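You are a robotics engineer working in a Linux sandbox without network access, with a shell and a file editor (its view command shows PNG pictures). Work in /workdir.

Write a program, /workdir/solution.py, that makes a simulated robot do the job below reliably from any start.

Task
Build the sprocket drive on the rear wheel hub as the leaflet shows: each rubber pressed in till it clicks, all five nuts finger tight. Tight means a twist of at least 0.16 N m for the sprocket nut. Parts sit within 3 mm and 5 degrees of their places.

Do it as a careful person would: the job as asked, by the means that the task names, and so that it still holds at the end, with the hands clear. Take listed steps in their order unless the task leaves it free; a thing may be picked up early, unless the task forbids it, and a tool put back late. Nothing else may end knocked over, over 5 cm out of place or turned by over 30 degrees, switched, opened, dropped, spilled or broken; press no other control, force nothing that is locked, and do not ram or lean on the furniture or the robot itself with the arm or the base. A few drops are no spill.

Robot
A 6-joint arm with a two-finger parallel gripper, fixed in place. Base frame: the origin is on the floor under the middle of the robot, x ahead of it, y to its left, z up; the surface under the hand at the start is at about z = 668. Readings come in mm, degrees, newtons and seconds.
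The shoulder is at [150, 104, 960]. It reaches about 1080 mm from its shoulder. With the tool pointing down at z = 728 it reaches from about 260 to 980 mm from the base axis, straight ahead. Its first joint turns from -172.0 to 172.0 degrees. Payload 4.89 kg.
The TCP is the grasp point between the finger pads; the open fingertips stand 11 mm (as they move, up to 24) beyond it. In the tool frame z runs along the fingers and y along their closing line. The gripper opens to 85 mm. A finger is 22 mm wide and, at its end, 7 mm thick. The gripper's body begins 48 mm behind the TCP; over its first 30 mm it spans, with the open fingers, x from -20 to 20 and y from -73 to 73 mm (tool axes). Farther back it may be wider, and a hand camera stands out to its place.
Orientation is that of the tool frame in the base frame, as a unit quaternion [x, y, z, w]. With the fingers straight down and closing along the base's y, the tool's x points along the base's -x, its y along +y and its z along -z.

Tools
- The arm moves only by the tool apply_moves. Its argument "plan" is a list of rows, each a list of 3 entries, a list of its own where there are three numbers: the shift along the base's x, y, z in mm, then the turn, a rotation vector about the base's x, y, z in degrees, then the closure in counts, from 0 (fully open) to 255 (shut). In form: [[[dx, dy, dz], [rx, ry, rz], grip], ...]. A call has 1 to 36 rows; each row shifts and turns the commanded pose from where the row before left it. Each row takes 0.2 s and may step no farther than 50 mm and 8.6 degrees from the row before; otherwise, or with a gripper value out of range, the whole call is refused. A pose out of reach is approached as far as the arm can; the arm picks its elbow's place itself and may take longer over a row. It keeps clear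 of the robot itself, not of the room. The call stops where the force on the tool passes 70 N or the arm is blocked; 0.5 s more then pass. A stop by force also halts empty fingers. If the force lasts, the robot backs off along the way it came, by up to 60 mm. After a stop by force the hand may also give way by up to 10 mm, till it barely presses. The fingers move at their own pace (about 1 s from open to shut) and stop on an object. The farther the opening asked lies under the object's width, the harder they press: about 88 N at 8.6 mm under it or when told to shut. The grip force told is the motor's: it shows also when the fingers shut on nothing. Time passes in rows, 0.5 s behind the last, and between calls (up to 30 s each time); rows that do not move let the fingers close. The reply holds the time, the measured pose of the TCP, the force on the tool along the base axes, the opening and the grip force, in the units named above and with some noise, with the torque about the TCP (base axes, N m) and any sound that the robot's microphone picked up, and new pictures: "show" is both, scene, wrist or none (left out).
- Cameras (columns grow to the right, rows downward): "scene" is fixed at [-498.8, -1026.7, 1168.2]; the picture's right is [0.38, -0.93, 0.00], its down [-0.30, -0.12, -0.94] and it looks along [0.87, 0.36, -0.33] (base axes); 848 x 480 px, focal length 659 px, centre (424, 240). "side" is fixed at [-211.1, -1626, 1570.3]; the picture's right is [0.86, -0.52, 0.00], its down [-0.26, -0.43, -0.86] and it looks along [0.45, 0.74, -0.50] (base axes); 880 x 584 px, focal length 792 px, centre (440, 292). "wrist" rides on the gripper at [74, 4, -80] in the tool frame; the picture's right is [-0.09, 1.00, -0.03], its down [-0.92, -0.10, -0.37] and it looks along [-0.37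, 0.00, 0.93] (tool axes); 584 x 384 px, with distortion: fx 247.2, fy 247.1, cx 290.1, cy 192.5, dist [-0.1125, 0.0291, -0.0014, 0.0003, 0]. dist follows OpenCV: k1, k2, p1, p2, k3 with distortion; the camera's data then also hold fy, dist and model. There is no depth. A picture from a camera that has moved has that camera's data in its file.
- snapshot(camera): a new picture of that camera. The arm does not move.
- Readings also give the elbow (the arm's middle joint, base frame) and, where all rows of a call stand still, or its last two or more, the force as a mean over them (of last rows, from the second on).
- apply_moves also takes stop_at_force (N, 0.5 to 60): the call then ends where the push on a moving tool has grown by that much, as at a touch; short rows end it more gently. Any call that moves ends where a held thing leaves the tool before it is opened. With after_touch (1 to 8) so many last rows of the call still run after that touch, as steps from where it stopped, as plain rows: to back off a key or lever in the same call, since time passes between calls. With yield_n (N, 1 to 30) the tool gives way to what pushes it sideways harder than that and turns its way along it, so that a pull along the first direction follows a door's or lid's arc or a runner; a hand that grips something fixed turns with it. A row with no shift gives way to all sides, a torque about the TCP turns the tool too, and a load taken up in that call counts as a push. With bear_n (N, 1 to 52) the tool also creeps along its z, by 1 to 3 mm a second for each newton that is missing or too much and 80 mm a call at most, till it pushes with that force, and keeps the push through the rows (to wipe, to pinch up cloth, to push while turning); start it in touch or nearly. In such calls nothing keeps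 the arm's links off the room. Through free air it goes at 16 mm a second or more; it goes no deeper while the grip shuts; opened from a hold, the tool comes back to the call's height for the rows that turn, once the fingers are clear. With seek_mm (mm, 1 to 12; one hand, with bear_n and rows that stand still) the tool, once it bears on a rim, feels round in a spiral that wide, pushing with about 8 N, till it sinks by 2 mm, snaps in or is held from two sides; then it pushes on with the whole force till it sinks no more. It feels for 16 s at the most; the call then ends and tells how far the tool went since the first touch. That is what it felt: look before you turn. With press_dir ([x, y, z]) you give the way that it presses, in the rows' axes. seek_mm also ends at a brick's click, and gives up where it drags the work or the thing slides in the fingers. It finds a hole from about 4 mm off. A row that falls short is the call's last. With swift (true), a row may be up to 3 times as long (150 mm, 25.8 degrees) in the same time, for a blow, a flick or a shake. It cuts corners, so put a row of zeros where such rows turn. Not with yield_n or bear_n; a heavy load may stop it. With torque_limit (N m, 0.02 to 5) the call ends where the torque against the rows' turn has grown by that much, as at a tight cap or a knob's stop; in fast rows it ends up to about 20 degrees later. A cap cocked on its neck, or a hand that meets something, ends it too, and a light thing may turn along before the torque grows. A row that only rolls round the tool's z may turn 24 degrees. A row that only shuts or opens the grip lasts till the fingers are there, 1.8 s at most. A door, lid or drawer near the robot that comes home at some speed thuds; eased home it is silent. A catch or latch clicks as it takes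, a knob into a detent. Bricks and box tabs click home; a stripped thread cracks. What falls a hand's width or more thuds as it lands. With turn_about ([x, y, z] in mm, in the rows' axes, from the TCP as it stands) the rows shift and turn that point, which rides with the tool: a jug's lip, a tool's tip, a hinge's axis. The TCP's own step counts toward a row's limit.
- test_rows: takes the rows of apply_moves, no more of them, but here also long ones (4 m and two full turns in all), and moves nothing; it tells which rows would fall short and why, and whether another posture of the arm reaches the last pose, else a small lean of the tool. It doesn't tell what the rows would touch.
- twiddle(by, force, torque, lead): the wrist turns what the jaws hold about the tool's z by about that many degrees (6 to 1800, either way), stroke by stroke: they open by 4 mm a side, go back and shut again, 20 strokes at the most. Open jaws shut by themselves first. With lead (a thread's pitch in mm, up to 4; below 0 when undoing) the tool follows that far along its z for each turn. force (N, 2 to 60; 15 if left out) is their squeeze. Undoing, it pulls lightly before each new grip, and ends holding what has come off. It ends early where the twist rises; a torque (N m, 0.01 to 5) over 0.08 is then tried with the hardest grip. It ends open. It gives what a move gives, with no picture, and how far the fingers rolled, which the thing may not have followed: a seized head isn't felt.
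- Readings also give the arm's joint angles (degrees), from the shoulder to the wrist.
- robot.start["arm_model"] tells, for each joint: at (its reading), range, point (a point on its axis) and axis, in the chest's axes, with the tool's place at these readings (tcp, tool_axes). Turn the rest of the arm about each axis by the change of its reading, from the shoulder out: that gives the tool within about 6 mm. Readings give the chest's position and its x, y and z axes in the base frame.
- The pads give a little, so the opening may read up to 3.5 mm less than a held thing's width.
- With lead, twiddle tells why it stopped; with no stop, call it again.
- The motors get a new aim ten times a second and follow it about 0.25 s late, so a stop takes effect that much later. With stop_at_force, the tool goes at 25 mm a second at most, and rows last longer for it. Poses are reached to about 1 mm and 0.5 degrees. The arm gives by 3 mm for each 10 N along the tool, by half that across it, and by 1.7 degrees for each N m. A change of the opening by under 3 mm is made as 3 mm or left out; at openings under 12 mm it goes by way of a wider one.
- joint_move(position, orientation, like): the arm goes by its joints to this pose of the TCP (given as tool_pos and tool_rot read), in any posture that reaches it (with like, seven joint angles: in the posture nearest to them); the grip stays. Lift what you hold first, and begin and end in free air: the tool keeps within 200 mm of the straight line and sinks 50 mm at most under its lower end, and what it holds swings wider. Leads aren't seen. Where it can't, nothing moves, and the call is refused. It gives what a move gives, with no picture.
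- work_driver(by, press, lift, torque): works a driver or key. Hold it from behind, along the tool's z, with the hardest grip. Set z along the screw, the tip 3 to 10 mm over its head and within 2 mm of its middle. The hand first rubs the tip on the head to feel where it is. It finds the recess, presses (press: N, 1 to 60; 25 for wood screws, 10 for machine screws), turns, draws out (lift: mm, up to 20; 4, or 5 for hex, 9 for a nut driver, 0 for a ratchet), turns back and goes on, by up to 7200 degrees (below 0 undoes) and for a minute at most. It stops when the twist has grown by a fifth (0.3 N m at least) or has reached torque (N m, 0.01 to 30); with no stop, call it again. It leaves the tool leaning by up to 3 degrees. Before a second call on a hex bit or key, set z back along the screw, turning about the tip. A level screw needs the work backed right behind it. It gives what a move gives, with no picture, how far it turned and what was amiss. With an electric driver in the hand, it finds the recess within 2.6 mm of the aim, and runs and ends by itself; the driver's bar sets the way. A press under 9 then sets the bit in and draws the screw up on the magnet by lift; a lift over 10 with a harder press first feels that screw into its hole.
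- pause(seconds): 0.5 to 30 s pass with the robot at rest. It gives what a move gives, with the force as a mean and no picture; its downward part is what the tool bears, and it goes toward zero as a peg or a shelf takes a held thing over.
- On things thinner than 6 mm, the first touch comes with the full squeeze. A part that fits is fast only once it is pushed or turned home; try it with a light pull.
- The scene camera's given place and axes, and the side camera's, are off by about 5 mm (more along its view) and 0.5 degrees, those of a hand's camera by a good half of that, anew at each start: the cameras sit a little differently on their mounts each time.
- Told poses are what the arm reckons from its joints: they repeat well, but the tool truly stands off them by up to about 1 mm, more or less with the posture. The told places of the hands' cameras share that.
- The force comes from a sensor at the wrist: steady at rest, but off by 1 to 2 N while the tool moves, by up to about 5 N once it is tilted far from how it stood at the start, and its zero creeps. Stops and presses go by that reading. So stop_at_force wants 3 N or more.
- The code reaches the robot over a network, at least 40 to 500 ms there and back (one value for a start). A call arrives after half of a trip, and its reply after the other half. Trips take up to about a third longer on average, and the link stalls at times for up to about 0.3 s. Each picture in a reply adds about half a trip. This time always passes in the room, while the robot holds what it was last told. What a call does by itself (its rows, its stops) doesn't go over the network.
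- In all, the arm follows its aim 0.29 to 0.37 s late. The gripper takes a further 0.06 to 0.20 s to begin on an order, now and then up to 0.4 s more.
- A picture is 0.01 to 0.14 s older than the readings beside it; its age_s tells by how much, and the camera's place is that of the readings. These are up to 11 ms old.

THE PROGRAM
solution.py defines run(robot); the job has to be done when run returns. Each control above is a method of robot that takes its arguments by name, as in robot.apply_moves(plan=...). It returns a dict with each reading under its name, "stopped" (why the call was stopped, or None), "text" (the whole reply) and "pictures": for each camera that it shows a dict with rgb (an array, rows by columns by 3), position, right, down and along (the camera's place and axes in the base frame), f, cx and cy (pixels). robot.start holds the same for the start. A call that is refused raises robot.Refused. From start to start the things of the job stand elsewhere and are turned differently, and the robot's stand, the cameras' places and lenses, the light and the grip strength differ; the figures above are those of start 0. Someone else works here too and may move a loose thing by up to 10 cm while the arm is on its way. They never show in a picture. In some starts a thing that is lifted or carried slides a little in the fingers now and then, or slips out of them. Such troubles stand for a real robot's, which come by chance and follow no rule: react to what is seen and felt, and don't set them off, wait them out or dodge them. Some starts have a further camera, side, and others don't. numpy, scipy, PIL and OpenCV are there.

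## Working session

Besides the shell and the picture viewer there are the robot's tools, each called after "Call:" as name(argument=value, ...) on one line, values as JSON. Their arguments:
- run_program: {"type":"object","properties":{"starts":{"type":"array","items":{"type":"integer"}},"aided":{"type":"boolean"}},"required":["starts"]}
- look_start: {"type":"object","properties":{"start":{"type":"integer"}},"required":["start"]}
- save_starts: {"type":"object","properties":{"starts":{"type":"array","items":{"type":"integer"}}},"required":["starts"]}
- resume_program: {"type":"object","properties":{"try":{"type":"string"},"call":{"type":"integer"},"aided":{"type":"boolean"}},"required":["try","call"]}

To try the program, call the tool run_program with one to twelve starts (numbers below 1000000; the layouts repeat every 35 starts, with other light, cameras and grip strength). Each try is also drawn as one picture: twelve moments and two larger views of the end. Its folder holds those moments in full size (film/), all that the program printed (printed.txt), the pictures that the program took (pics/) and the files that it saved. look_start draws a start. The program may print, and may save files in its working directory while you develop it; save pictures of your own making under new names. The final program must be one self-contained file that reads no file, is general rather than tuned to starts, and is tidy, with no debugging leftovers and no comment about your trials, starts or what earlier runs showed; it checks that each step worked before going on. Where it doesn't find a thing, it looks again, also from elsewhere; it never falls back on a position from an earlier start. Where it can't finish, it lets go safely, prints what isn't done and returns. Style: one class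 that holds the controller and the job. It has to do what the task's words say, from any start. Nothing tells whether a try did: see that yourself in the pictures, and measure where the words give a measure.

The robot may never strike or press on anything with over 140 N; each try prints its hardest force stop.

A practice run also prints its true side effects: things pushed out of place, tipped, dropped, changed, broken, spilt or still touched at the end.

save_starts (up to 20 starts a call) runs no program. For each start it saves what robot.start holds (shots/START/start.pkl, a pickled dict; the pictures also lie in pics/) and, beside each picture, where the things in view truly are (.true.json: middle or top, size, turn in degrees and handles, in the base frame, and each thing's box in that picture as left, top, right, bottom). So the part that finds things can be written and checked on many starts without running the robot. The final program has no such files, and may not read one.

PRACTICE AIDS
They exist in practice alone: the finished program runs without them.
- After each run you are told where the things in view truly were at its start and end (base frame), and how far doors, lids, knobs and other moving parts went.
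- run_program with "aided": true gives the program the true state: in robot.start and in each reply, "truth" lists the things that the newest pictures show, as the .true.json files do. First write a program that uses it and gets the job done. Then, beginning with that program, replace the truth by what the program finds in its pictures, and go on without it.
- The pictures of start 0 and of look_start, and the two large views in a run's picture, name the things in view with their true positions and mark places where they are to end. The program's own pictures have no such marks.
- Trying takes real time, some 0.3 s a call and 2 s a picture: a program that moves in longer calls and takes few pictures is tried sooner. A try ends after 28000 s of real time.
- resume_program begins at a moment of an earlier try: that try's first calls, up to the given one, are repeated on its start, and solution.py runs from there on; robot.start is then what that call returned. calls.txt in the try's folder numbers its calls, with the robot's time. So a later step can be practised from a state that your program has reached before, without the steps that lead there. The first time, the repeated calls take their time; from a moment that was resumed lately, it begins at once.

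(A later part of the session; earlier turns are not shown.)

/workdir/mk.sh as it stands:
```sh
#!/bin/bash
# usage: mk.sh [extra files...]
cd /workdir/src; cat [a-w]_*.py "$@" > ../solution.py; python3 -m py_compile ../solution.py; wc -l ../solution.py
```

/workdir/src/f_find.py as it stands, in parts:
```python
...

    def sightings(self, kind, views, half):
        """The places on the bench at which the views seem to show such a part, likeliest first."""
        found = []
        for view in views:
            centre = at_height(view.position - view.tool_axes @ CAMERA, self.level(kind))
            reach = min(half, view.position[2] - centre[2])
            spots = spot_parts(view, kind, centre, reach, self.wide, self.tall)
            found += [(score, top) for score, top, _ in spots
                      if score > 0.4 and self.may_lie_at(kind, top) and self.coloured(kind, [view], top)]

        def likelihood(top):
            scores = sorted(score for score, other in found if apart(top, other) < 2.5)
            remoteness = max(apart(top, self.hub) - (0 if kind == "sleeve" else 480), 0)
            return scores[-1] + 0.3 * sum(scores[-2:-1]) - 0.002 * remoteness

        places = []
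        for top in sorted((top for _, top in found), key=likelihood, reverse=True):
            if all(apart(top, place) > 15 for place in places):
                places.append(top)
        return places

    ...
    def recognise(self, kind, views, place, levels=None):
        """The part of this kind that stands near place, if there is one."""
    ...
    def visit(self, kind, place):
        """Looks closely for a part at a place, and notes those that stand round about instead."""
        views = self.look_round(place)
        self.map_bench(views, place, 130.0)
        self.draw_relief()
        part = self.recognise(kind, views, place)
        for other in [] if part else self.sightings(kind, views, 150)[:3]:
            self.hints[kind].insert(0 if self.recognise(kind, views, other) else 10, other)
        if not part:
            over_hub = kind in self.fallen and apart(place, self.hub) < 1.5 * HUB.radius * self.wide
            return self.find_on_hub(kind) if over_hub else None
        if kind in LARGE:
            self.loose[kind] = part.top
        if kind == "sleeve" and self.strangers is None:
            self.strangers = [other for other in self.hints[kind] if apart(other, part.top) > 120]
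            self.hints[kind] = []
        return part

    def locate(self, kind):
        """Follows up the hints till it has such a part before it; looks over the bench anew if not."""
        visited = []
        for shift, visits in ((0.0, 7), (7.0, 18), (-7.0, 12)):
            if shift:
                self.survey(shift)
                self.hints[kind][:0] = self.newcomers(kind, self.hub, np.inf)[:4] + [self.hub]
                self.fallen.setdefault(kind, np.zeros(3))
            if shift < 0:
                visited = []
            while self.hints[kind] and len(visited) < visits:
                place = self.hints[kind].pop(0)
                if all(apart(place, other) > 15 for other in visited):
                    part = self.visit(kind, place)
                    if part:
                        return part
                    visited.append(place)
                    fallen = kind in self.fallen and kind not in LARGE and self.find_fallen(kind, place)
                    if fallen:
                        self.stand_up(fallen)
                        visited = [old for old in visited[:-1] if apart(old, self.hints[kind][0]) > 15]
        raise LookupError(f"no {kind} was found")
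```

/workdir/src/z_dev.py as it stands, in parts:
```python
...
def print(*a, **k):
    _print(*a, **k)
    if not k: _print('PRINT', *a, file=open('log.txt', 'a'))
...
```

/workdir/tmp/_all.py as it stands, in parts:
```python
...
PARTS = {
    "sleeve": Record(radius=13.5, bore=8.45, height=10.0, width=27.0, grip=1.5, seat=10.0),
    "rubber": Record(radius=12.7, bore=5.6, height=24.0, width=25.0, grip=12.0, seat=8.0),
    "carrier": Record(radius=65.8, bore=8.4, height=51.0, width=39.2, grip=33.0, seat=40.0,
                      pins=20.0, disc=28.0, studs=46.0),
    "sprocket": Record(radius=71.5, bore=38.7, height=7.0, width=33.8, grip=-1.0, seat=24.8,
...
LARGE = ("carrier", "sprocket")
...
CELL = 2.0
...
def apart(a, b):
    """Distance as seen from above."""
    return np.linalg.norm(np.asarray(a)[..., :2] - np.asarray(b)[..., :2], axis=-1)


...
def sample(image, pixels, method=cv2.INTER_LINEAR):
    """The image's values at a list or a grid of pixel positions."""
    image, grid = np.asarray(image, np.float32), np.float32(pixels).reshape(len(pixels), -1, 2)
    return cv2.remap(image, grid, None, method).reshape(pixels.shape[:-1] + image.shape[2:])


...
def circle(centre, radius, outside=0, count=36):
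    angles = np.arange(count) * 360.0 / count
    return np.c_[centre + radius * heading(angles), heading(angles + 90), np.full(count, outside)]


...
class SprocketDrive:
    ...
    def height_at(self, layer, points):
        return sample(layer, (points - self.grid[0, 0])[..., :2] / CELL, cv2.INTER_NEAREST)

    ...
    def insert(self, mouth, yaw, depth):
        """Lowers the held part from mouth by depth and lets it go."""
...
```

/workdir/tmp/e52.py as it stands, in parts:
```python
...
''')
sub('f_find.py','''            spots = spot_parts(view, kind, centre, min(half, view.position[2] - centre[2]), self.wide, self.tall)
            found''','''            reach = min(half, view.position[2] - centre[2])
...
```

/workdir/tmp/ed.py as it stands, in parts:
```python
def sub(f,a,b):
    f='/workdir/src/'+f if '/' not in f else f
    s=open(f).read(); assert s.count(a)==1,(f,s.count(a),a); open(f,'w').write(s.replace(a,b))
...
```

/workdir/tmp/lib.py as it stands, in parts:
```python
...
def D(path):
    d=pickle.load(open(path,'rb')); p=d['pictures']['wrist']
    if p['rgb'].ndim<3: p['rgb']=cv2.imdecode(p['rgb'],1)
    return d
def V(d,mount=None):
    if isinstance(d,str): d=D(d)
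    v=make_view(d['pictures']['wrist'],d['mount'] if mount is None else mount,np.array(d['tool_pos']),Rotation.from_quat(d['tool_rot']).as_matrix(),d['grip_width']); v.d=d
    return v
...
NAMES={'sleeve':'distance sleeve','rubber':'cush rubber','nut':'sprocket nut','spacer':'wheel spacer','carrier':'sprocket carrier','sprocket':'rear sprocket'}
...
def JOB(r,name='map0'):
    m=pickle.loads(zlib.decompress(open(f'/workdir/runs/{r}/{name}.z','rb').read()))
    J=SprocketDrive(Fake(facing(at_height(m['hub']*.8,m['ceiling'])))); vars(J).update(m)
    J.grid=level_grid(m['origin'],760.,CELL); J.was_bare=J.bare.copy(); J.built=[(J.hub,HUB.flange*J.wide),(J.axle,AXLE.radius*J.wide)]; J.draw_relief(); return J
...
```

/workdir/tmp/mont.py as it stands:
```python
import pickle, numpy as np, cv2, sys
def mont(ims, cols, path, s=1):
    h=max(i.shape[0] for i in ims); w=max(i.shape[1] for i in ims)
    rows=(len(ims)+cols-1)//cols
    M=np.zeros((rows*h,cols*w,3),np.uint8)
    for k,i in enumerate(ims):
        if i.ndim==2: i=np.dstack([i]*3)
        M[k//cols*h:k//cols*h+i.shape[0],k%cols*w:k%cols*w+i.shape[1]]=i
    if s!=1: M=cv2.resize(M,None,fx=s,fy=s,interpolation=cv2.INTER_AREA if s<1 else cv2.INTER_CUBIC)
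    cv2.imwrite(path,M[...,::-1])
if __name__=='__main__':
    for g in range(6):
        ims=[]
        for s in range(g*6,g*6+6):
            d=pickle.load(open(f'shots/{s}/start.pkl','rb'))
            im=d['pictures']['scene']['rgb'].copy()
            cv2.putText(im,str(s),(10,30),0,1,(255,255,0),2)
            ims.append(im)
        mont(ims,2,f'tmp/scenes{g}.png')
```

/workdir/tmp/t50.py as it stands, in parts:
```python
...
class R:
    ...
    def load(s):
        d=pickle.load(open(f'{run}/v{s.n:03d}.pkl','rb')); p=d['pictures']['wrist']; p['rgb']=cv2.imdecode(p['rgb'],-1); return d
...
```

```bash
cd /workdir/tmp && cat > t56.py <<'EOF'
from lib import *
S=pickle.load(open('sight.pkl','rb'))
for s in S: s['B']=np.unpackbits(s['bare'])[:s['shape'][0]*s['shape'][1]].reshape(s['shape']).astype(np.float32)
def share(s,top,radius): return float(sample(s['B'],(circle(top,radius*s['wide'])[:,:3]-s['g0'])[:,:2]/CELL,cv2.INTER_NEAREST).mean())
rows=[]
for s in S:
    for kind,found in s['found'].items():
        T=[np.array(t['centre']) for t in s['truth'] if t['name']==NAMES[kind]]
        T=[t for i,t in enumerate(T) if all(apart(t,u)>3 for u in T[:i])]
        s.setdefault('T',{})[kind]=T; R=PARTS[kind].radius
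        F=[]
        for sc,top,n in found:
            F.append(dict(top=top,sc=sc,true=any(apart(top,t)<8 for t in T),core=share(s,top,0.4*R),r6=share(s,top,R+6),r9=share(s,top,R+9),r14=share(s,top,R+14),
              **{f's{k}':sorted([o for o,p,_ in found if apart(p,top)<k])[::-1]+[0,0] for k in (2.5,4,6)},far=apart(top,s['hub'])))
        s.setdefault('F',{})[kind]=F
pickle.dump([{k:s[k] for k in ('r','T','F','hub')} for s in S],open('feat.pkl','wb'))
for kind in ('sleeve','rubber','nut','spacer'):
    print(kind,[len(s['T'][kind]) for s in S])
    for tr in (1,0):
        F=[f for s in S for f in s['F'][kind] if f['true']==tr and (tr or f['sc']>0.6)]
        if F: print(' ',tr,len(F),*[f"{k}{np.percentile([f[k] for f in F],[2,10,25,50,75,90])}" for k in ('sc','core','r6','r9')],sep='\n      ')
EOF
python3 t56.py
```

```text
sleeve [1, 1, 1, 1, 1, 1, 1, 1, 1, 1, 1, 1, 1, 1, 1, 1, 1, 1, 1, 1, 1, 1, 1, 1, 1, 1, 1, 1, 1, 1, 1, 1, 1, 1]
 
      1
      222
      sc[0.47 0.56 0.65 0.73 0.82 0.94]
      core[0. 0. 0. 0. 0. 0.]
      r6[0.86 0.92 0.97 1.   1.   1.  ]
      r9[0.86 1.   1.   1.   1.   1.  ]
 
      0
      176
      sc[0.61 0.62 0.66 0.8  0.91 0.94]
      core[0.   0.   0.   0.   0.   0.03]
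      r6[0.   0.56 0.72 0.92 1.   1.  ]
      r9[0.   0.74 0.97 1.   1.   1.  ]
rubber [5, 5, 5, 5, 5, 5, 5, 5, 5, 5, 5, 5, 5, 5, 5, 5, 5, 5, 5, 5, 5, 5, 5, 5, 5, 5, 5, 5, 5, 5, 5, 5, 5, 5]
 
      1
      1029
      sc[0.45 0.67 0.74 0.79 0.83 0.86]
      core[0. 0. 0. 0. 0. 0.]
      r6[0.75 0.97 1.   1.   1.   1.  ]
      r9[0.78 1.   1.   1.   1.   1.  ]
 
      0
      1214
      sc[0.6  0.61 0.63 0.67 0.71 0.81]
      core[0.   0.   0.11 0.47 0.67 0.91]
      r6[0.08 0.47 0.72 0.97 1.   1.  ]
      r9[0.22 0.56 0.75 1.   1.   1.  ]
nut [5, 5, 5, 5, 5, 5, 5, 5, 5, 5, 5, 5, 5, 5, 5, 5, 5, 5, 5, 5, 5, 5, 5, 5, 5, 5, 5, 5, 5, 5, 5, 5, 5, 5]
 
      1
      1152
      sc[0.52 0.76 0.81 0.84 0.91 0.95]
      core[0.   0.   0.   0.   0.   0.47]
      r6[0.92 1.   1.   1.   1.   1.  ]
      r9[0.92 1.   1.   1.   1.   1.  ]
 
      0
      1659
      sc[0.61 0.63 0.69 0.82 0.89 0.93]
      core[0.   0.   0.   0.   0.   0.39]
      r6[0.   0.   0.5  0.58 0.64 0.67]
      r9[0.   0.   0.56 0.69 0.75 0.92]
spacer [1, 1, 1, 1, 1, 1, 1, 1, 1, 1, 1, 1, 1, 1, 1, 1, 1, 1, 1, 1, 1, 1, 1, 1, 1, 1, 1, 1, 1, 1, 1, 1, 1, 1]
 
      1
      180
      sc[0.43 0.66 0.72 0.81 0.87 0.92]
      core[0. 0. 0. 0. 0. 0.]
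      r6[0.78 0.83 0.89 1.   1.   1.  ]
      r9[0.79 0.92 1.   1.   1.   1.  ]
 
      0
      88
      sc[0.6  0.61 0.65 0.76 0.82 0.86]
      core[0. 0. 0. 0. 0. 0.]
      r6[0.   0.   0.08 0.35 0.5  0.58]
      r9[0.   0.05 0.41 0.58 0.75 0.81]
```

```bash
cd /workdir/tmp && cat > t57.py <<'EOF'
from lib import *
S=pickle.load(open('feat.pkl','rb'))
def ranks(fn,kind):
    out=[]
    for s in S:
        F=sorted(s['F'][kind],key=lambda f:fn(f)-0.002*max(f['far']-(0 if kind=='sleeve' else 480),0),reverse=True); P=[]
        for f in F:
            if all(apart(f['top'],p['top'])>15 for p in P): P.append(f)
        idx=[next((i for i,p in enumerate(P) if apart(p['top'],t)<15),99) for t in s['T'][kind]]
        out.append(max(idx)+1-len(idx))
    return out
fns={'old':lambda f:f['s2.5'][0]+0.3*f['s2.5'][1]}
for k,w,a,b in [(4,.3,0,0),(6,.3,0,0),(4,.3,.5,.3),(6,.3,.5,.3),(6,.15,.5,.3),(6,0,.5,.3),(6,.15,.8,.3),(6,.15,.5,.15),(6,.15,.8,.5),(4,.15,.5,.3)]:
    fns[f'{k},{w},{a},{b}']=lambda f,k=k,w=w,a=a,b=b:f[f's{k}'][0]+w*f[f's{k}'][1]+a*f['r6']-b*f['core']
for kind in ('sleeve','rubber','nut','spacer'):
    print(kind)
    for n,fn in fns.items(): r=ranks(fn,kind); print(f'  {n:16s}',sum(r),' '.join(map(str,r)))
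print([s['r'] for s in S])
EOF
python3 t57.py
```

```text
sleeve
  old              10 0 0 2 0 0 0 0 0 1 0 1 0 0 0 0 0 0 0 0 0 0 0 0 0 0 1 1 0 0 0 4 0 0 0
  4,0.3,0,0        10 0 0 2 0 0 0 0 0 1 0 1 0 0 0 0 0 0 0 0 0 0 0 0 0 0 1 1 0 0 0 4 0 0 0
  6,0.3,0,0        10 0 0 2 0 0 0 0 0 1 0 1 0 0 0 0 0 0 0 0 0 0 0 0 0 0 1 1 0 0 0 4 0 0 0
  4,0.3,0.5,0.3    9 0 0 2 0 0 0 0 0 1 0 1 0 0 0 0 0 0 0 0 0 0 0 0 0 0 0 1 0 0 0 4 0 0 0
  6,0.3,0.5,0.3    9 0 0 2 0 0 0 0 0 1 0 1 0 0 0 0 0 0 0 0 0 0 0 0 0 0 0 1 0 0 0 4 0 0 0
  6,0.15,0.5,0.3   8 0 0 2 0 0 0 0 0 1 0 1 0 0 0 0 0 0 0 0 0 0 0 0 0 0 0 0 0 0 0 4 0 0 0
  6,0,0.5,0.3      7 0 0 2 0 0 0 0 0 1 0 0 0 0 0 0 0 0 0 0 0 0 0 0 0 0 0 0 0 0 0 4 0 0 0
  6,0.15,0.8,0.3   7 0 0 2 0 0 0 0 0 1 0 0 0 0 0 0 0 0 0 0 0 0 0 0 0 0 0 0 0 0 0 4 0 0 0
  6,0.15,0.5,0.15  8 0 0 2 0 0 0 0 0 1 0 1 0 0 0 0 0 0 0 0 0 0 0 0 0 0 0 0 0 0 0 4 0 0 0
  6,0.15,0.8,0.5   7 0 0 2 0 0 0 0 0 1 0 0 0 0 0 0 0 0 0 0 0 0 0 0 0 0 0 0 0 0 0 4 0 0 0
  4,0.15,0.5,0.3   8 0 0 2 0 0 0 0 0 1 0 1 0 0 0 0 0 0 0 0 0 0 0 0 0 0 0 0 0 0 0 4 0 0 0
rubber
  old              105 3 0 0 0 0 0 0 0 0 0 0 0 0 0 0 0 0 0 0 95 0 0 0 0 0 0 0 0 0 0 0 0 7 0
  4,0.3,0,0        98 0 0 0 0 0 0 0 0 1 0 0 0 0 0 0 0 0 0 0 95 0 0 1 0 0 0 0 0 0 1 0 0 0 0
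  6,0.3,0,0        119 0 0 0 0 0 0 0 0 1 2 0 0 1 0 0 0 0 0 0 95 2 1 1 3 0 1 1 2 0 3 1 0 2 3
  4,0.3,0.5,0.3    95 0 0 0 0 0 0 0 0 0 0 0 0 0 0 0 0 0 0 0 95 0 0 0 0 0 0 0 0 0 0 0 0 0 0
  6,0.3,0.5,0.3    99 0 0 0 0 0 0 0 0 0 1 0 0 0 0 0 0 0 0 0 95 0 0 0 0 0 0 0 0 0 0 0 0 1 2
  6,0.15,0.5,0.3   99 0 1 0 0 0 0 0 0 0 1 0 0 0 0 0 0 0 0 0 95 0 0 0 0 0 0 0 0 0 0 0 0 1 1
  6,0,0.5,0.3      104 0 2 0 0 0 0 0 0 0 1 0 0 1 0 0 1 0 0 0 95 1 0 0 0 0 0 0 1 0 0 0 0 1 1
  6,0.15,0.8,0.3   104 0 1 0 0 0 0 0 0 0 0 0 0 2 0 0 1 0 0 0 95 2 2 0 0 0 0 0 0 0 0 0 0 0 1
  6,0.15,0.5,0.15  99 0 1 0 0 0 0 0 0 0 1 0 0 0 0 0 0 0 0 0 95 0 0 0 0 0 0 0 0 0 0 0 0 1 1
  6,0.15,0.8,0.5   103 0 1 0 0 0 0 0 0 0 0 0 0 1 0 0 1 0 0 0 95 2 2 0 0 0 0 0 0 0 0 0 0 0 1
  4,0.15,0.5,0.3   96 0 1 0 0 0 0 0 0 0 0 0 0 0 0 0 0 0 0 0 95 0 0 0 0 0 0 0 0 0 0 0 0 0 0
nut
  old              67 0 0 0 2 1 0 0 1 1 5 1 2 4 0 10 0 10 0 0 2 3 0 5 4 0 3 2 2 0 3 0 1 2 3
  4,0.3,0,0        83 0 0 0 3 3 0 0 1 1 6 1 2 6 0 10 0 10 0 0 2 3 0 7 6 0 4 2 3 1 5 1 1 2 3
  6,0.3,0,0        138 0 0 0 5 3 3 2 1 4 7 1 7 9 1 10 1 10 0 1 5 4 1 7 7 1 5 6 5 5 8 5 4 2 8
  4,0.3,0.5,0.3    13 0 0 0 2 0 0 0 2 0 3 0 0 0 0 0 0 0 0 0 0 0 0 1 4 0 0 0 0 0 0 0 0 0 1
  6,0.3,0.5,0.3    37 0 1 0 5 0 0 0 2 0 4 0 3 1 0 1 0 3 0 2 0 0 0 3 6 0 0 0 0 0 0 0 0 0 6
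  6,0.15,0.5,0.3   38 0 1 0 6 0 0 0 2 0 6 0 0 0 0 0 0 1 0 6 0 0 0 3 7 0 0 0 0 0 0 0 0 0 6
  6,0,0.5,0.3      54 0 6 0 7 0 0 0 8 0 7 0 1 0 0 0 0 0 0 7 0 0 0 3 8 0 0 0 0 0 0 0 0 0 7
  6,0.15,0.8,0.3   14 0 0 0 3 0 0 0 1 0 4 0 0 0 0 0 0 0 0 1 0 0 0 2 2 0 0 0 0 0 0 0 0 0 1
  6,0.15,0.5,0.15  16 0 0 0 3 0 0 0 1 0 4 0 0 0 0 0 0 1 0 1 0 0 0 3 1 0 0 0 0 0 0 0 0 0 2
  6,0.15,0.8,0.5   42 0 2 0 6 0 0 0 6 0 6 0 0 0 0 0 0 0 0 6 0 0 0 2 7 0 0 0 0 0 0 0 0 1 6
  4,0.15,0.5,0.3   26 0 0 0 5 0 0 0 2 0 5 0 0 0 0 0 0 0 0 6 0 0 0 2 5 0 0 0 0 0 0 0 0 0 1
spacer
  old              1 0 0 0 0 0 0 0 0 0 0 0 0 0 0 0 0 1 0 0 0 0 0 0 0 0 0 0 0 0 0 0 0 0 0
  4,0.3,0,0        1 0 0 0 0 0 0 0 0 0 0 0 0 0 0 0 0 1 0 0 0 0 0 0 0 0 0 0 0 0 0 0 0 0 0
  6,0.3,0,0        1 0 0 0 0 0 0 0 0 0 0 0 0 0 0 0 0 1 0 0 0 0 0 0 0 0 0 0 0 0 0 0 0 0 0
  4,0.3,0.5,0.3    0 0 0 0 0 0 0 0 0 0 0 0 0 0 0 0 0 0 0 0 0 0 0 0 0 0 0 0 0 0 0 0 0 0 0
  6,0.3,0.5,0.3    0 0 0 0 0 0 0 0 0 0 0 0 0 0 0 0 0 0 0 0 0 0 0 0 0 0 0 0 0 0 0 0 0 0 0
  6,0.15,0.5,0.3   0 0 0 0 0 0 0 0 0 0 0 0 0 0 0 0 0 0 0 0 0 0 0 0 0 0 0 0 0 0 0 0 0 0 0
  6,0,0.5,0.3      0 0 0 0 0 0 0 0 0 0 0 0 0 0 0 0 0 0 0 0 0 0 0 0 0 0 0 0 0 0 0 0 0 0 0
  6,0.15,0.8,0.3   0 0 0 0 0 0 0 0 0 0 0 0 0 0 0 0 0 0 0 0 0 0 0 0 0 0 0 0 0 0 0 0 0 0 0
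  6,0.15,0.5,0.15  0 0 0 0 0 0 0 0 0 0 0 0 0 0 0 0 0 0 0 0 0 0 0 0 0 0 0 0 0 0 0 0 0 0 0
  6,0.15,0.8,0.5   0 0 0 0 0 0 0 0 0 0 0 0 0 0 0 0 0 0 0 0 0 0 0 0 0 0 0 0 0 0 0 0 0 0 0
  4,0.15,0.5,0.3   0 0 0 0 0 0 0 0 0 0 0 0 0 0 0 0 0 0 0 0 0 0 0 0 0 0 0 0 0 0 0 0 0 0 0
['016_start1', '016_start11', '016_start18', '016_start24', '017_start6', '017_start8', '017_start9', '019_start10', '019_start12', '019_start13', '019_start4', '020_start119', '020_start120', '020_start121', '020_start122', '020_start124', '020_start125', '020_start126', '020_start127', '020_start128', '021_start121', '021_start124', '021_start130', '021_start131', '021_start132', '021_start133', '022_start134', '022_start135', '022_start137', '022_start138', '022_start139', '022_start140', '022_start143', '022_start145']
```

```bash
cd /workdir/tmp && cat ed.py && cat > e53.py <<'EOF'
from ed import *
sub('f_find.py','''    def sightings(self, kind, views, half):''','''    def footprint(self, kind, top):
        """How well the map suits a small part at this place: bare round it, and not under it."""
        if kind in LARGE:
            return 0.0
        radius = PARTS[kind].radius * self.wide
        under, around = (self.height_at(np.uint8(self.bare), circle(top, r)[:, :3]).mean()
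                         for r in (0.4 * radius, radius + 6))
        return 0.5 * around - 0.2 * under

    def sightings(self, kind, views, half):''')
sub('f_find.py','''if apart(top, other) < 2.5)''','''if apart(top, other) < 4.0)''')
sub('f_find.py','''0.3 * sum(scores[-2:-1]) - 0.002 * remoteness''','''0.3 * sum(scores[-2:-1]) + self.footprint(kind, top) - 0.002 * remoteness''')
sub('f_find.py','''            self.hints[kind].insert(0 if self.recognise(kind, views, other) else 10, other)
''','''            if self.recognise(kind, views, other):
                self.hints[kind].insert(0, other)
''')
sub('f_find.py','''((0.0, 7), (7.0, 18), (-7.0, 12))''','''((0.0, 7), (7.0, 27), (-7.0, 24))''')
sub('f_find.py','''self.hints[kind][:0] = self.newcomers''','''self.hints[kind][2:2] = self.newcomers''')
EOF
python3 e53.py; grep -n "def sample" -A12 ../src/b_vision.py
cat > t58.py <<'EOF'
from lib import *
r='022_start143'
for mp,rg in (('map027',range(9,28)),('map079',range(60,80)),('map183',range(160,184))):
  J=JOB(r,mp); views=[V(d) for d in (D(f'/workdir/runs/{r}/v{n:03d}.pkl') for n in rg) if 'survey' in d['by']]
  for k in ('rubber','nut','carrier'):
    t=time.time(); H=J.sightings(k,views,320); print(mp,k,[tuple(h[:2].round().astype(int).tolist()) for h in H[:7]],round(time.time()-t,1))
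EOF
python3 t58.py; awk 'length>108' ../src/[a-w]_*.py
```

```text
def sub(f,a,b):
    f='/workdir/src/'+f if '/' not in f else f
    s=open(f).read(); assert s.count(a)==1,(f,s.count(a),a); open(f,'w').write(s.replace(a,b))
def between(f,a,b,new):
    f='/workdir/src/'+f
    s=open(f).read(); i=s.index(a); j=s.index(b,i+1) if b else len(s); open(f,'w').write(s[:i]+new+s[j:])
45:def sample(image, pixels, method=cv2.INTER_LINEAR):
46-    """The image's values at a list or a grid of pixel positions."""
47-    image, grid = np.asarray(image, np.float32), np.float32(pixels).reshape(len(pixels), -1, 2)
48-    return cv2.remap(image, grid, None, method).reshape(pixels.shape[:-1] + image.shape[2:])
49-
50-
51-def level_grid(centre, half, step):
52-    """A square of points on the level plane through centre; columns run along x."""
53-    ticks = step * np.arange(-round(half / step), round(half / step) + 1)
54-    grid = np.empty((len(ticks), len(ticks), 3), np.float32)
55-    grid[..., 0], grid[..., 1], grid[..., 2] = centre[0] + ticks, centre[1] + ticks[:, None], centre[2]
56-    return grid
57-
map027 rubber [(578, 14), (616, 277), (519, 157), (618, 452), (392, 100), (827, -38), (646, -460)] 1.8
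map027 nut [(831, -37), (582, 130), (501, 90), (543, -210), (592, -169), (578, 21), (654, -462)] 1.9
map027 carrier [(758, 283)] 2.3
map079 rubber [(388, 101), (827, -40), (655, -457), (584, 130), (496, 87), (623, -389), (554, -400)] 1.8
map079 nut [(832, -37), (592, -169), (582, 131), (502, 89), (542, -210), (654, -462), (639, 72)] 1.8
map079 carrier [(760, 284)] 2.2
map183 rubber [(652, -462), (591, -164), (828, -41), (581, 125), (641, 72), (393, 102), (805, 35)] 1.8
map183 nut [(831, -37), (501, 89), (591, -168), (583, 131), (543, -210), (654, -463), (748, -369)] 1.8
map183 carrier [(758, 283)] 2.2
```

```bash
cd /workdir/tmp && cat > e54.py <<'EOF'
from ed import *
sub('f_find.py','''            if self.recognise(kind, views, other):
                self.hints[kind].insert(0, other)
''','''            rank = 0 if self.recognise(kind, views, other) else len(self.hints[kind])
            self.hints[kind].insert(rank, other)
''')
sub('f_find.py','np.uint8(self.bare), circle','self.bare, circle')
EOF
python3 e54.py; cd ..; ./mk.sh z_dev.py
python3 - <<'EOF'
used=list(range(0,38))+[70,71]
full=[0,1,2,4,6,7,8,10,11,12,13,18,24,31,34,119,120,121,122,124,125,126,127,128,130,131,132,133,134,135,137,138,139,140,145]
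print(sorted(set(range(35))-{s%35 for s in full}))
EOF
```

```text
1581 ../solution.py
[3, 9]
```

Call:
run_program(starts=[143,149,151,158,160,163,164,174])

```text
start 143: the program ran to its end; ended at 1769 s after 745 calls; force stops 0; side effects: none; picture: runs/024_start143/film.png
truly, at the start (base frame, mm): distance sleeve middle [518.0, -111.0, 813.0], turned 57.0 degrees; sprocket carrier middle [756.0, 283.0, 836.0], turned 144.0 degrees; rear sprocket middle [798.0, -201.0, 827.0], turned -116.0 degrees; wheel spacer middle [504.0, -55.0, 815.0], turned 177.0 degrees; cush rubber middle [575.0, 15.0, 821.0], turned 56.0 degrees; cush rubber middle [515.0, 158.0, 821.0], turned 171.0 degrees; cush rubber middle [616.0, 452.0, 821.0], turned 16.0 degrees; cush rubber middle [615.0, 275.0, 821.0], turned 93.0 degrees; cush rubber middle [389.0, 102.0, 821.0], turned -6.0 degrees; sprocket nut middle [501.0, 88.0, 814.0], turned -44.0 degrees; sprocket nut middle [591.0, -168.0, 814.0], turned -137.0 degrees; sprocket nut middle [542.0, -210.0, 814.0], turned -171.0 degrees; sprocket nut middle [830.0, -36.0, 814.0], turned -56.0 degrees; sprocket nut middle [580.0, 131.0, 814.0], turned 43.0 degrees; second input gear middle [562.0, -408.0, 814.0], turned -72.0 degrees; fourth output gear middle [632.0, -396.0, 814.0], turned -88.0 degrees
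truly, at the end (base frame, mm): distance sleeve middle [713.0, 9.0, 888.0], turned 54.0 degrees; sprocket carrier middle [713.0, 10.0, 899.0], turned 131.0 degrees; rear sprocket middle [713.0, 10.0, 906.0], turned -84.0 degrees; wheel spacer middle [713.0, 9.0, 935.0], turned 177.0 degrees; cush rubber middle [722.0, 52.0, 878.0], turned 114.0 degrees; cush rubber middle [675.0, 32.0, 878.0], turned -66.0 degrees; cush rubber middle [730.0, -31.0, 878.0], turned 127.0 degrees; cush rubber middle [756.0, 14.0, 878.0], turned 80.0 degrees; cush rubber middle [680.0, -20.0, 878.0], turned -6.0 degrees; sprocket nut middle [754.0, 45.0, 916.0], turned 25.0 degrees; sprocket nut middle [692.0, 59.0, 916.0], turned -98.0 degrees; sprocket nut middle [702.0, -43.0, 916.0], turned 74.0 degrees; sprocket nut middle [760.0, -18.0, 916.0], turned 137.0 degrees; sprocket nut middle [659.0, 4.0, 916.0], turned -101.0 degrees; hub leaflet middle [991.0, -87.0, 957.0], turned -87.0 degrees; sprocket rest middle [796.0, -226.0, 815.0], turned -80.0 degrees
Trying again: the rubber is no longer where it was.
Trying again: the carrier would not go into its place.
The sprocket drive is built.

start 149: the program ran to its end; ended at 1537 s after 686 calls; force stops 0; side effects: none; picture: runs/024_start149/film.png
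truly, at the start (base frame, mm): distance sleeve middle [517.0, -483.0, 714.0], turned 136.0 degrees; sprocket carrier middle [649.0, -123.0, 735.0], turned 150.0 degrees; rear sprocket middle [765.0, -500.0, 727.0], turned -9.0 degrees; wheel spacer middle [515.0, -610.0, 716.0], turned 0.0 degrees; cush rubber middle [442.0, -168.0, 721.0], turned 88.0 degrees; cush rubber middle [446.0, -307.0, 721.0], turned -113.0 degrees; cush rubber middle [799.0, -218.0, 721.0], turned -139.0 degrees; cush rubber middle [491.0, -287.0, 721.0], turned -98.0 degrees; cush rubber middle [540.0, -330.0, 721.0], turned 167.0 degrees; sprocket nut middle [637.0, -520.0, 715.0], turned -122.0 degrees; sprocket nut middle [788.0, -359.0, 715.0], turned -15.0 degrees; sprocket nut middle [387.0, -170.0, 715.0], turned 141.0 degrees; sprocket nut middle [456.0, -522.0, 715.0], turned -52.0 degrees; sprocket nut middle [572.0, -429.0, 715.0], turned 132.0 degrees
truly, at the end (base frame, mm): distance sleeve middle [672.0, -303.0, 784.0], turned 125.0 degrees; sprocket carrier middle [671.0, -303.0, 794.0], turned 140.0 degrees; rear sprocket middle [672.0, -303.0, 801.0], turned -4.0 degrees; wheel spacer middle [671.0, -303.0, 828.0], turned 0.0 degrees; cush rubber middle [641.0, -339.0, 775.0], turned -102.0 degrees; cush rubber middle [628.0, -285.0, 775.0], turned -169.0 degrees; cush rubber middle [674.0, -256.0, 775.0], turned -77.0 degrees; cush rubber middle [717.0, -291.0, 775.0], turned 145.0 degrees; sprocket nut middle [725.0, -324.0, 810.0], turned 11.0 degrees; sprocket nut middle [615.0, -316.0, 811.0], turned -40.0 degrees; sprocket nut middle [667.0, -360.0, 811.0], turned 66.0 degrees; sprocket nut middle [641.0, -254.0, 810.0], turned -108.0 degrees; sprocket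 nut middle [709.0, -258.0, 811.0], turned -106.0 degrees; hub leaflet middle [920.0, -186.0, 838.0], turned -82.0 degrees; sprocket rest middle [765.0, -511.0, 716.0], turned -95.0 degrees; fourth output gear middle [685.0, -652.0, 715.0], turned -82.0 degrees
The sprocket drive is built.

start 151: the program ran to its end; ended at 1561 s after 689 calls; force stops 0; side effects: none; picture: runs/024_start151/film.png
truly, at the start (base frame, mm): distance sleeve middle [516.0, 461.0, 785.0], turned 28.0 degrees; sprocket carrier middle [512.0, 835.0, 809.0], turned -123.0 degrees; rear sprocket middle [714.0, 457.0, 798.0], turned 118.0 degrees; wheel spacer middle [392.0, 559.0, 788.0], turned -43.0 degrees; cush rubber middle [323.0, 562.0, 793.0], turned -16.0 degrees; cush rubber middle [527.0, 528.0, 793.0], turned -130.0 degrees; cush rubber middle [633.0, 340.0, 793.0], turned -143.0 degrees; cush rubber middle [415.0, 477.0, 793.0], turned 167.0 degrees; cush rubber middle [329.0, 759.0, 793.0], turned 71.0 degrees; sprocket nut middle [407.0, 422.0, 786.0], turned 50.0 degrees; sprocket nut middle [398.0, 626.0, 786.0], turned -63.0 degrees; sprocket nut middle [536.0, 342.0, 786.0], turned -47.0 degrees; sprocket nut middle [820.0, 390.0, 786.0], turned -53.0 degrees; sprocket nut middle [454.0, 434.0, 786.0], turned -172.0 degrees
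truly, at the end (base frame, mm): distance sleeve middle [612.0, 576.0, 864.0], turned 24.0 degrees; sprocket carrier middle [612.0, 576.0, 875.0], turned -124.0 degrees; rear sprocket middle [612.0, 576.0, 883.0], turned 92.0 degrees; wheel spacer middle [612.0, 576.0, 912.0], turned -48.0 degrees; cush rubber middle [600.0, 533.0, 853.0], turned -94.0 degrees; cush rubber middle [649.0, 551.0, 853.0], turned 154.0 degrees; cush rubber middle [597.0, 618.0, 853.0], turned -141.0 degrees; cush rubber middle [647.0, 604.0, 853.0], turned -104.0 degrees; cush rubber middle [568.0, 574.0, 853.0], turned 111.0 degrees; sprocket nut middle [667.0, 578.0, 893.0], turned -78.0 degrees; sprocket nut middle [569.0, 543.0, 893.0], turned -77.0 degrees; sprocket nut middle [631.0, 525.0, 893.0], turned -81.0 degrees; sprocket nut middle [627.0, 629.0, 893.0], turned 48.0 degrees; sprocket nut middle [567.0, 607.0, 893.0], turned 105.0 degrees; sprocket rest middle [723.0, 453.0, 787.0], turned -73.0 degrees; hub leaflet middle [823.0, 809.0, 931.0], turned -49.0 degrees
The sprocket drive is built.

start 158: the program ran to its end; ended at 1684 s after 699 calls; force stops 0; side effects: none; picture: runs/024_start158/film.png
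truly, at the start (base frame, mm): distance sleeve middle [422.0, -297.0, 757.0], turned -160.0 degrees; sprocket carrier middle [750.0, 166.0, 780.0], turned 57.0 degrees; rear sprocket middle [784.0, -203.0, 769.0], turned 174.0 degrees; wheel spacer middle [455.0, 317.0, 759.0], turned 164.0 degrees; cush rubber middle [429.0, 200.0, 765.0], turned -6.0 degrees; cush rubber middle [610.0, 19.0, 765.0], turned -112.0 degrees; cush rubber middle [670.0, -157.0, 765.0], turned -19.0 degrees; cush rubber middle [498.0, 70.0, 765.0], turned -107.0 degrees; cush rubber middle [493.0, -29.0, 765.0], turned 52.0 degrees; sprocket nut middle [457.0, -84.0, 757.0], turned -44.0 degrees; sprocket nut middle [550.0, -108.0, 757.0], turned -87.0 degrees; sprocket nut middle [651.0, -242.0, 757.0], turned -172.0 degrees; sprocket nut middle [923.0, -193.0, 757.0], turned 120.0 degrees; sprocket nut middle [566.0, 49.0, 757.0], turned 119.0 degrees; second input gear middle [588.0, -337.0, 757.0], turned -91.0 degrees; third output gear middle [617.0, -429.0, 758.0], turned -25.0 degrees
truly, at the end (base frame, mm): distance sleeve middle [719.0, -2.0, 835.0], turned -161.0 degrees; sprocket carrier middle [719.0, -2.0, 846.0], turned 65.0 degrees; rear sprocket middle [720.0, -2.0, 854.0], turned -151.0 degrees; wheel spacer middle [718.0, -2.0, 883.0], turned 168.0 degrees; cush rubber middle [685.0, -38.0, 825.0], turned -46.0 degrees; cush rubber middle [742.0, -45.0, 825.0], turned -88.0 degrees; cush rubber middle [725.0, 46.0, 825.0], turned -48.0 degrees; cush rubber middle [767.0, 7.0, 825.0], turned -146.0 degrees; cush rubber middle [675.0, 19.0, 825.0], turned 118.0 degrees; sprocket nut middle [760.0, 42.0, 864.0], turned -154.0 degrees; sprocket nut middle [660.0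, -13.0, 864.0], turned 73.0 degrees; sprocket nut middle [690.0, 51.0, 864.0], turned 21.0 degrees; sprocket nut middle [711.0, -62.0, 864.0], turned -170.0 degrees; sprocket nut middle [773.0, -28.0, 864.0], turned -104.0 degrees; sprocket rest middle [790.0, -192.0, 758.0], turned -81.0 degrees; hub leaflet middle [1049.0, -51.0, 902.0], turned -82.0 degrees
The sprocket drive is built.

start 160: the program ran to its end; ended at 1661 s after 672 calls; force stops 0; side effects: none; picture: runs/024_start160/film.png
truly, at the start (base frame, mm): sprocket carrier middle [681.0, -225.0, 744.0], turned -96.0 degrees; rear sprocket middle [700.0, -653.0, 737.0], turned -112.0 degrees; wheel spacer middle [428.0, -621.0, 727.0], turned 127.0 degrees; cush rubber middle [557.0, -254.0, 732.0], turned 22.0 degrees; cush rubber middle [506.0, -371.0, 732.0], turned 50.0 degrees; cush rubber middle [549.0, -493.0, 732.0], turned 99.0 degrees; cush rubber middle [567.0, -413.0, 732.0], turned 138.0 degrees; cush rubber middle [541.0, -189.0, 732.0], turned 124.0 degrees; sprocket nut middle [583.0, -581.0, 726.0], turned 136.0 degrees; sprocket nut middle [875.0, -638.0, 726.0], turned -73.0 degrees; sprocket nut middle [468.0, -465.0, 726.0], turned -123.0 degrees; sprocket nut middle [503.0, -582.0, 726.0], turned 177.0 degrees; sprocket nut middle [576.0, -705.0, 726.0], turned -34.0 degrees; knurled cover nut middle [831.0, 38.0, 830.0], turned 90.0 degrees; cylinder head leaflet middle [616.0, 211.0, 843.0], turned 90.0 degrees
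truly, at the end (base frame, mm): sprocket carrier middle [681.0, -225.0, 744.0], turned -96.0 degrees; rear sprocket middle [700.0, -653.0, 737.0], turned -112.0 degrees; wheel spacer middle [428.0, -621.0, 727.0], turned 127.0 degrees; cush rubber middle [557.0, -254.0, 732.0], turned 22.0 degrees; cush rubber middle [506.0, -371.0, 732.0], turned 50.0 degrees; cush rubber middle [549.0, -493.0, 732.0], turned 99.0 degrees; cush rubber middle [567.0, -413.0, 732.0], turned 138.0 degrees; cush rubber middle [541.0, -189.0, 732.0], turned 124.0 degrees; sprocket nut middle [583.0, -581.0, 726.0], turned 136.0 degrees; sprocket nut middle [875.0, -638.0, 726.0], turned -73.0 degrees; sprocket nut middle [468.0, -465.0, 726.0], turned -123.0 degrees; sprocket nut middle [503.0, -582.0, 726.0], turned 177.0 degrees; sprocket nut middle [576.0, -705.0, 726.0], turned -34.0 degrees; second input gear middle [555.0, -804.0, 726.0], turned -99.0 degrees; third output gear middle [573.0, -901.0, 726.0], turned -114.0 degrees; fourth output gear middle [629.0, -776.0, 726.0], turned -90.0 degrees
Stopped: no sleeve was found.
Not home: 1 x sleeve, 5 x rubber, 1 x carrier, 1 x sprocket, 5 x nut, 1 x spacer

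start 163: the program ran to its end; ended at 2044 s after 871 calls; force stops 0; side effects: cd nut3 was turned back after it was tightened; picture: runs/024_start163/film.png
truly, at the start (base frame, mm): distance sleeve middle [506.0, -236.0, 665.0], turned 53.0 degrees; sprocket carrier middle [623.0, -334.0, 683.0], turned 6.0 degrees; rear sprocket middle [573.0, -634.0, 676.0], turned -104.0 degrees; wheel spacer middle [463.0, -293.0, 667.0], turned -33.0 degrees; cush rubber middle [604.0, -242.0, 671.0], turned -120.0 degrees; cush rubber middle [427.0, -528.0, 671.0], turned 154.0 degrees; cush rubber middle [262.0, -242.0, 671.0], turned 20.0 degrees; cush rubber middle [641.0, -121.0, 671.0], turned 172.0 degrees; cush rubber middle [309.0, -475.0, 671.0], turned 77.0 degrees; sprocket nut middle [358.0, -558.0, 666.0], turned 163.0 degrees; sprocket nut middle [308.0, -594.0, 666.0], turned -177.0 degrees; sprocket nut middle [477.0, -517.0, 666.0], turned 21.0 degrees; sprocket nut middle [458.0, -623.0, 666.0], turned 146.0 degrees; sprocket rest middle [575.0, -630.0, 667.0], turned -100.0 degrees; second input gear middle [392.0, -706.0, 666.0], turned -123.0 degrees
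truly, at the end (base frame, mm): distance sleeve middle [561.0, -448.0, 725.0], turned 47.0 degrees; sprocket carrier middle [561.0, -448.0, 734.0], turned -23.0 degrees; rear sprocket middle [561.0, -448.0, 740.0], turned -95.0 degrees; wheel spacer middle [560.0, -448.0, 762.0], turned -35.0 degrees; cush rubber middle [575.0, -411.0, 717.0], turned -61.0 degrees; cush rubber middle [527.0, -468.0, 717.0], turned -78.0 degrees; cush rubber middle [570.0, -486.0, 717.0], turned -70.0 degrees; cush rubber middle [600.0, -451.0, 717.0], turned 146.0 degrees; cush rubber middle [530.0, -422.0, 717.0], turned 52.0 degrees; sprocket nut middle [542.0, -493.0, 748.0], turned -52.0 degrees; sprocket nut middle [597.0, -480.0, 748.0], turned -108.0 degrees; sprocket nut middle [602.0, -423.0, 748.0], turned 139.0 degrees; sprocket nut middle [549.0, -401.0, 748.0], turned 179.0 degrees; sprocket nut middle [512.0, -444.0, 748.0], turned 70.0 degrees; hub leaflet middle [800.0, -419.0, 775.0], turned -95.0 degrees; sprocket rest middle [575.0, -625.0, 667.0], turned -101.0 degrees
The rubber is too high in its place.
Feeling for the rubber in its place: the rubber would not go into its place.
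Trying again: the rubber slipped out of the fingers.
The rubber is not felt in its place.
Trying again: the nut slipped out of the fingers.
The sprocket drive is built.

start 164: the program ran to its end; ended at 1914 s after 861 calls; force stops 0; side effects: none; picture: runs/024_start164/film.png
truly, at the start (base frame, mm): distance sleeve middle [668.0, -650.0, 737.0], turned 105.0 degrees; sprocket carrier middle [751.0, -220.0, 758.0], turned -49.0 degrees; rear sprocket middle [864.0, -627.0, 751.0], turned -33.0 degrees; wheel spacer middle [574.0, -689.0, 739.0], turned 15.0 degrees; cush rubber middle [598.0, -298.0, 744.0], turned -5.0 degrees; cush rubber middle [724.0, -337.0, 744.0], turned -70.0 degrees; cush rubber middle [698.0, -371.0, 744.0], turned 112.0 degrees; cush rubber middle [380.0, -372.0, 744.0], turned -160.0 degrees; cush rubber middle [551.0, -584.0, 744.0], turned 28.0 degrees; sprocket nut middle [573.0, -422.0, 738.0], turned -152.0 degrees; sprocket nut middle [641.0, -720.0, 738.0], turned -20.0 degrees; sprocket nut middle [599.0, -459.0, 738.0], turned 7.0 degrees; sprocket nut middle [898.0, -421.0, 738.0], turned -45.0 degrees; sprocket nut middle [692.0, -621.0, 738.0], turned -81.0 degrees
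truly, at the end (base frame, mm): distance sleeve middle [761.0, -474.0, 808.0], turned 102.0 degrees; sprocket carrier middle [761.0, -474.0, 818.0], turned -80.0 degrees; rear sprocket middle [761.0, -473.0, 825.0], turned 63.0 degrees; wheel spacer middle [761.0, -474.0, 852.0], turned 20.0 degrees; cush rubber middle [733.0, -503.0, 799.0], turned 3.0 degrees; cush rubber middle [766.0, -434.0, 799.0], turned -13.0 degrees; cush rubber middle [725.0, -456.0, 799.0], turned 46.0 degrees; cush rubber middle [780.0, -509.0, 799.0], turned -67.0 degrees; cush rubber middle [800.0, -467.0, 799.0], turned 9.0 degrees; sprocket nut middle [796.0, -438.0, 834.0], turned -69.0 degrees; sprocket nut middle [754.0, -523.0, 834.0], turned 103.0 degrees; sprocket nut middle [712.0, -482.0, 834.0], turned -13.0 degrees; sprocket nut middle [805.0, -496.0, 834.0], turned -72.0 degrees; sprocket nut middle [738.0, -430.0, 834.0], turned -74.0 degrees; hub leaflet middle [1010.0, -400.0, 867.0], turned -79.0 degrees; sprocket rest middle [859.0, -650.0, 739.0], turned -69.0 degrees
Trying again: the carrier would not go into its place.
The sprocket drive is built.

start 174: the program ran to its end; ended at 1792 s after 740 calls; force stops 0; side effects: none; picture: runs/024_start174/film.png
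truly, at the start (base frame, mm): distance sleeve middle [712.0, 268.0, 821.0], turned 40.0 degrees; sprocket carrier middle [433.0, 732.0, 842.0], turned -80.0 degrees; rear sprocket middle [854.0, 679.0, 832.0], turned -128.0 degrees; wheel spacer middle [301.0, 455.0, 823.0], turned -86.0 degrees; cush rubber middle [455.0, 574.0, 828.0], turned -50.0 degrees; cush rubber middle [406.0, 307.0, 828.0], turned -103.0 degrees; cush rubber middle [660.0, 358.0, 828.0], turned 158.0 degrees; cush rubber middle [650.0, 460.0, 828.0], turned 112.0 degrees; cush rubber middle [435.0, 440.0, 828.0], turned -145.0 degrees; sprocket nut middle [742.0, 527.0, 821.0], turned 91.0 degrees; sprocket nut middle [761.0, 448.0, 821.0], turned 129.0 degrees; sprocket nut middle [458.0, 402.0, 821.0], turned 128.0 degrees; sprocket nut middle [541.0, 378.0, 821.0], turned 141.0 degrees; sprocket nut middle [484.0, 506.0, 821.0], turned -35.0 degrees
truly, at the end (base frame, mm): distance sleeve middle [642.0, 614.0, 890.0], turned 42.0 degrees; sprocket carrier middle [643.0, 613.0, 900.0], turned -82.0 degrees; rear sprocket middle [642.0, 613.0, 907.0], turned -154.0 degrees; wheel spacer middle [642.0, 614.0, 933.0], turned -85.0 degrees; cush rubber middle [651.0, 661.0, 882.0], turned -53.0 degrees; cush rubber middle [608.0, 580.0, 881.0], turned -148.0 degrees; cush rubber middle [600.0, 636.0, 881.0], turned -180.0 degrees; cush rubber middle [690.0, 620.0, 881.0], turned -172.0 degrees; cush rubber middle [664.0, 570.0, 881.0], turned -145.0 degrees; sprocket nut middle [685.0, 654.0, 916.0], turned -116.0 degrees; sprocket nut middle [584.0, 605.0, 916.0], turned 171.0 degrees; sprocket nut middle [632.0, 555.0, 916.0], turned -16.0 degrees; sprocket nut middle [695.0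, 585.0, 916.0], turned -17.0 degrees; sprocket nut middle [617.0, 666.0, 916.0], turned 131.0 degrees; sprocket rest middle [861.0, 656.0, 822.0], turned -14.0 degrees; hub leaflet middle [626.0, 955.0, 942.0], turned -8.0 degrees
Trying again: the spacer is no longer where it was.
Not home: 1 x rubber
```

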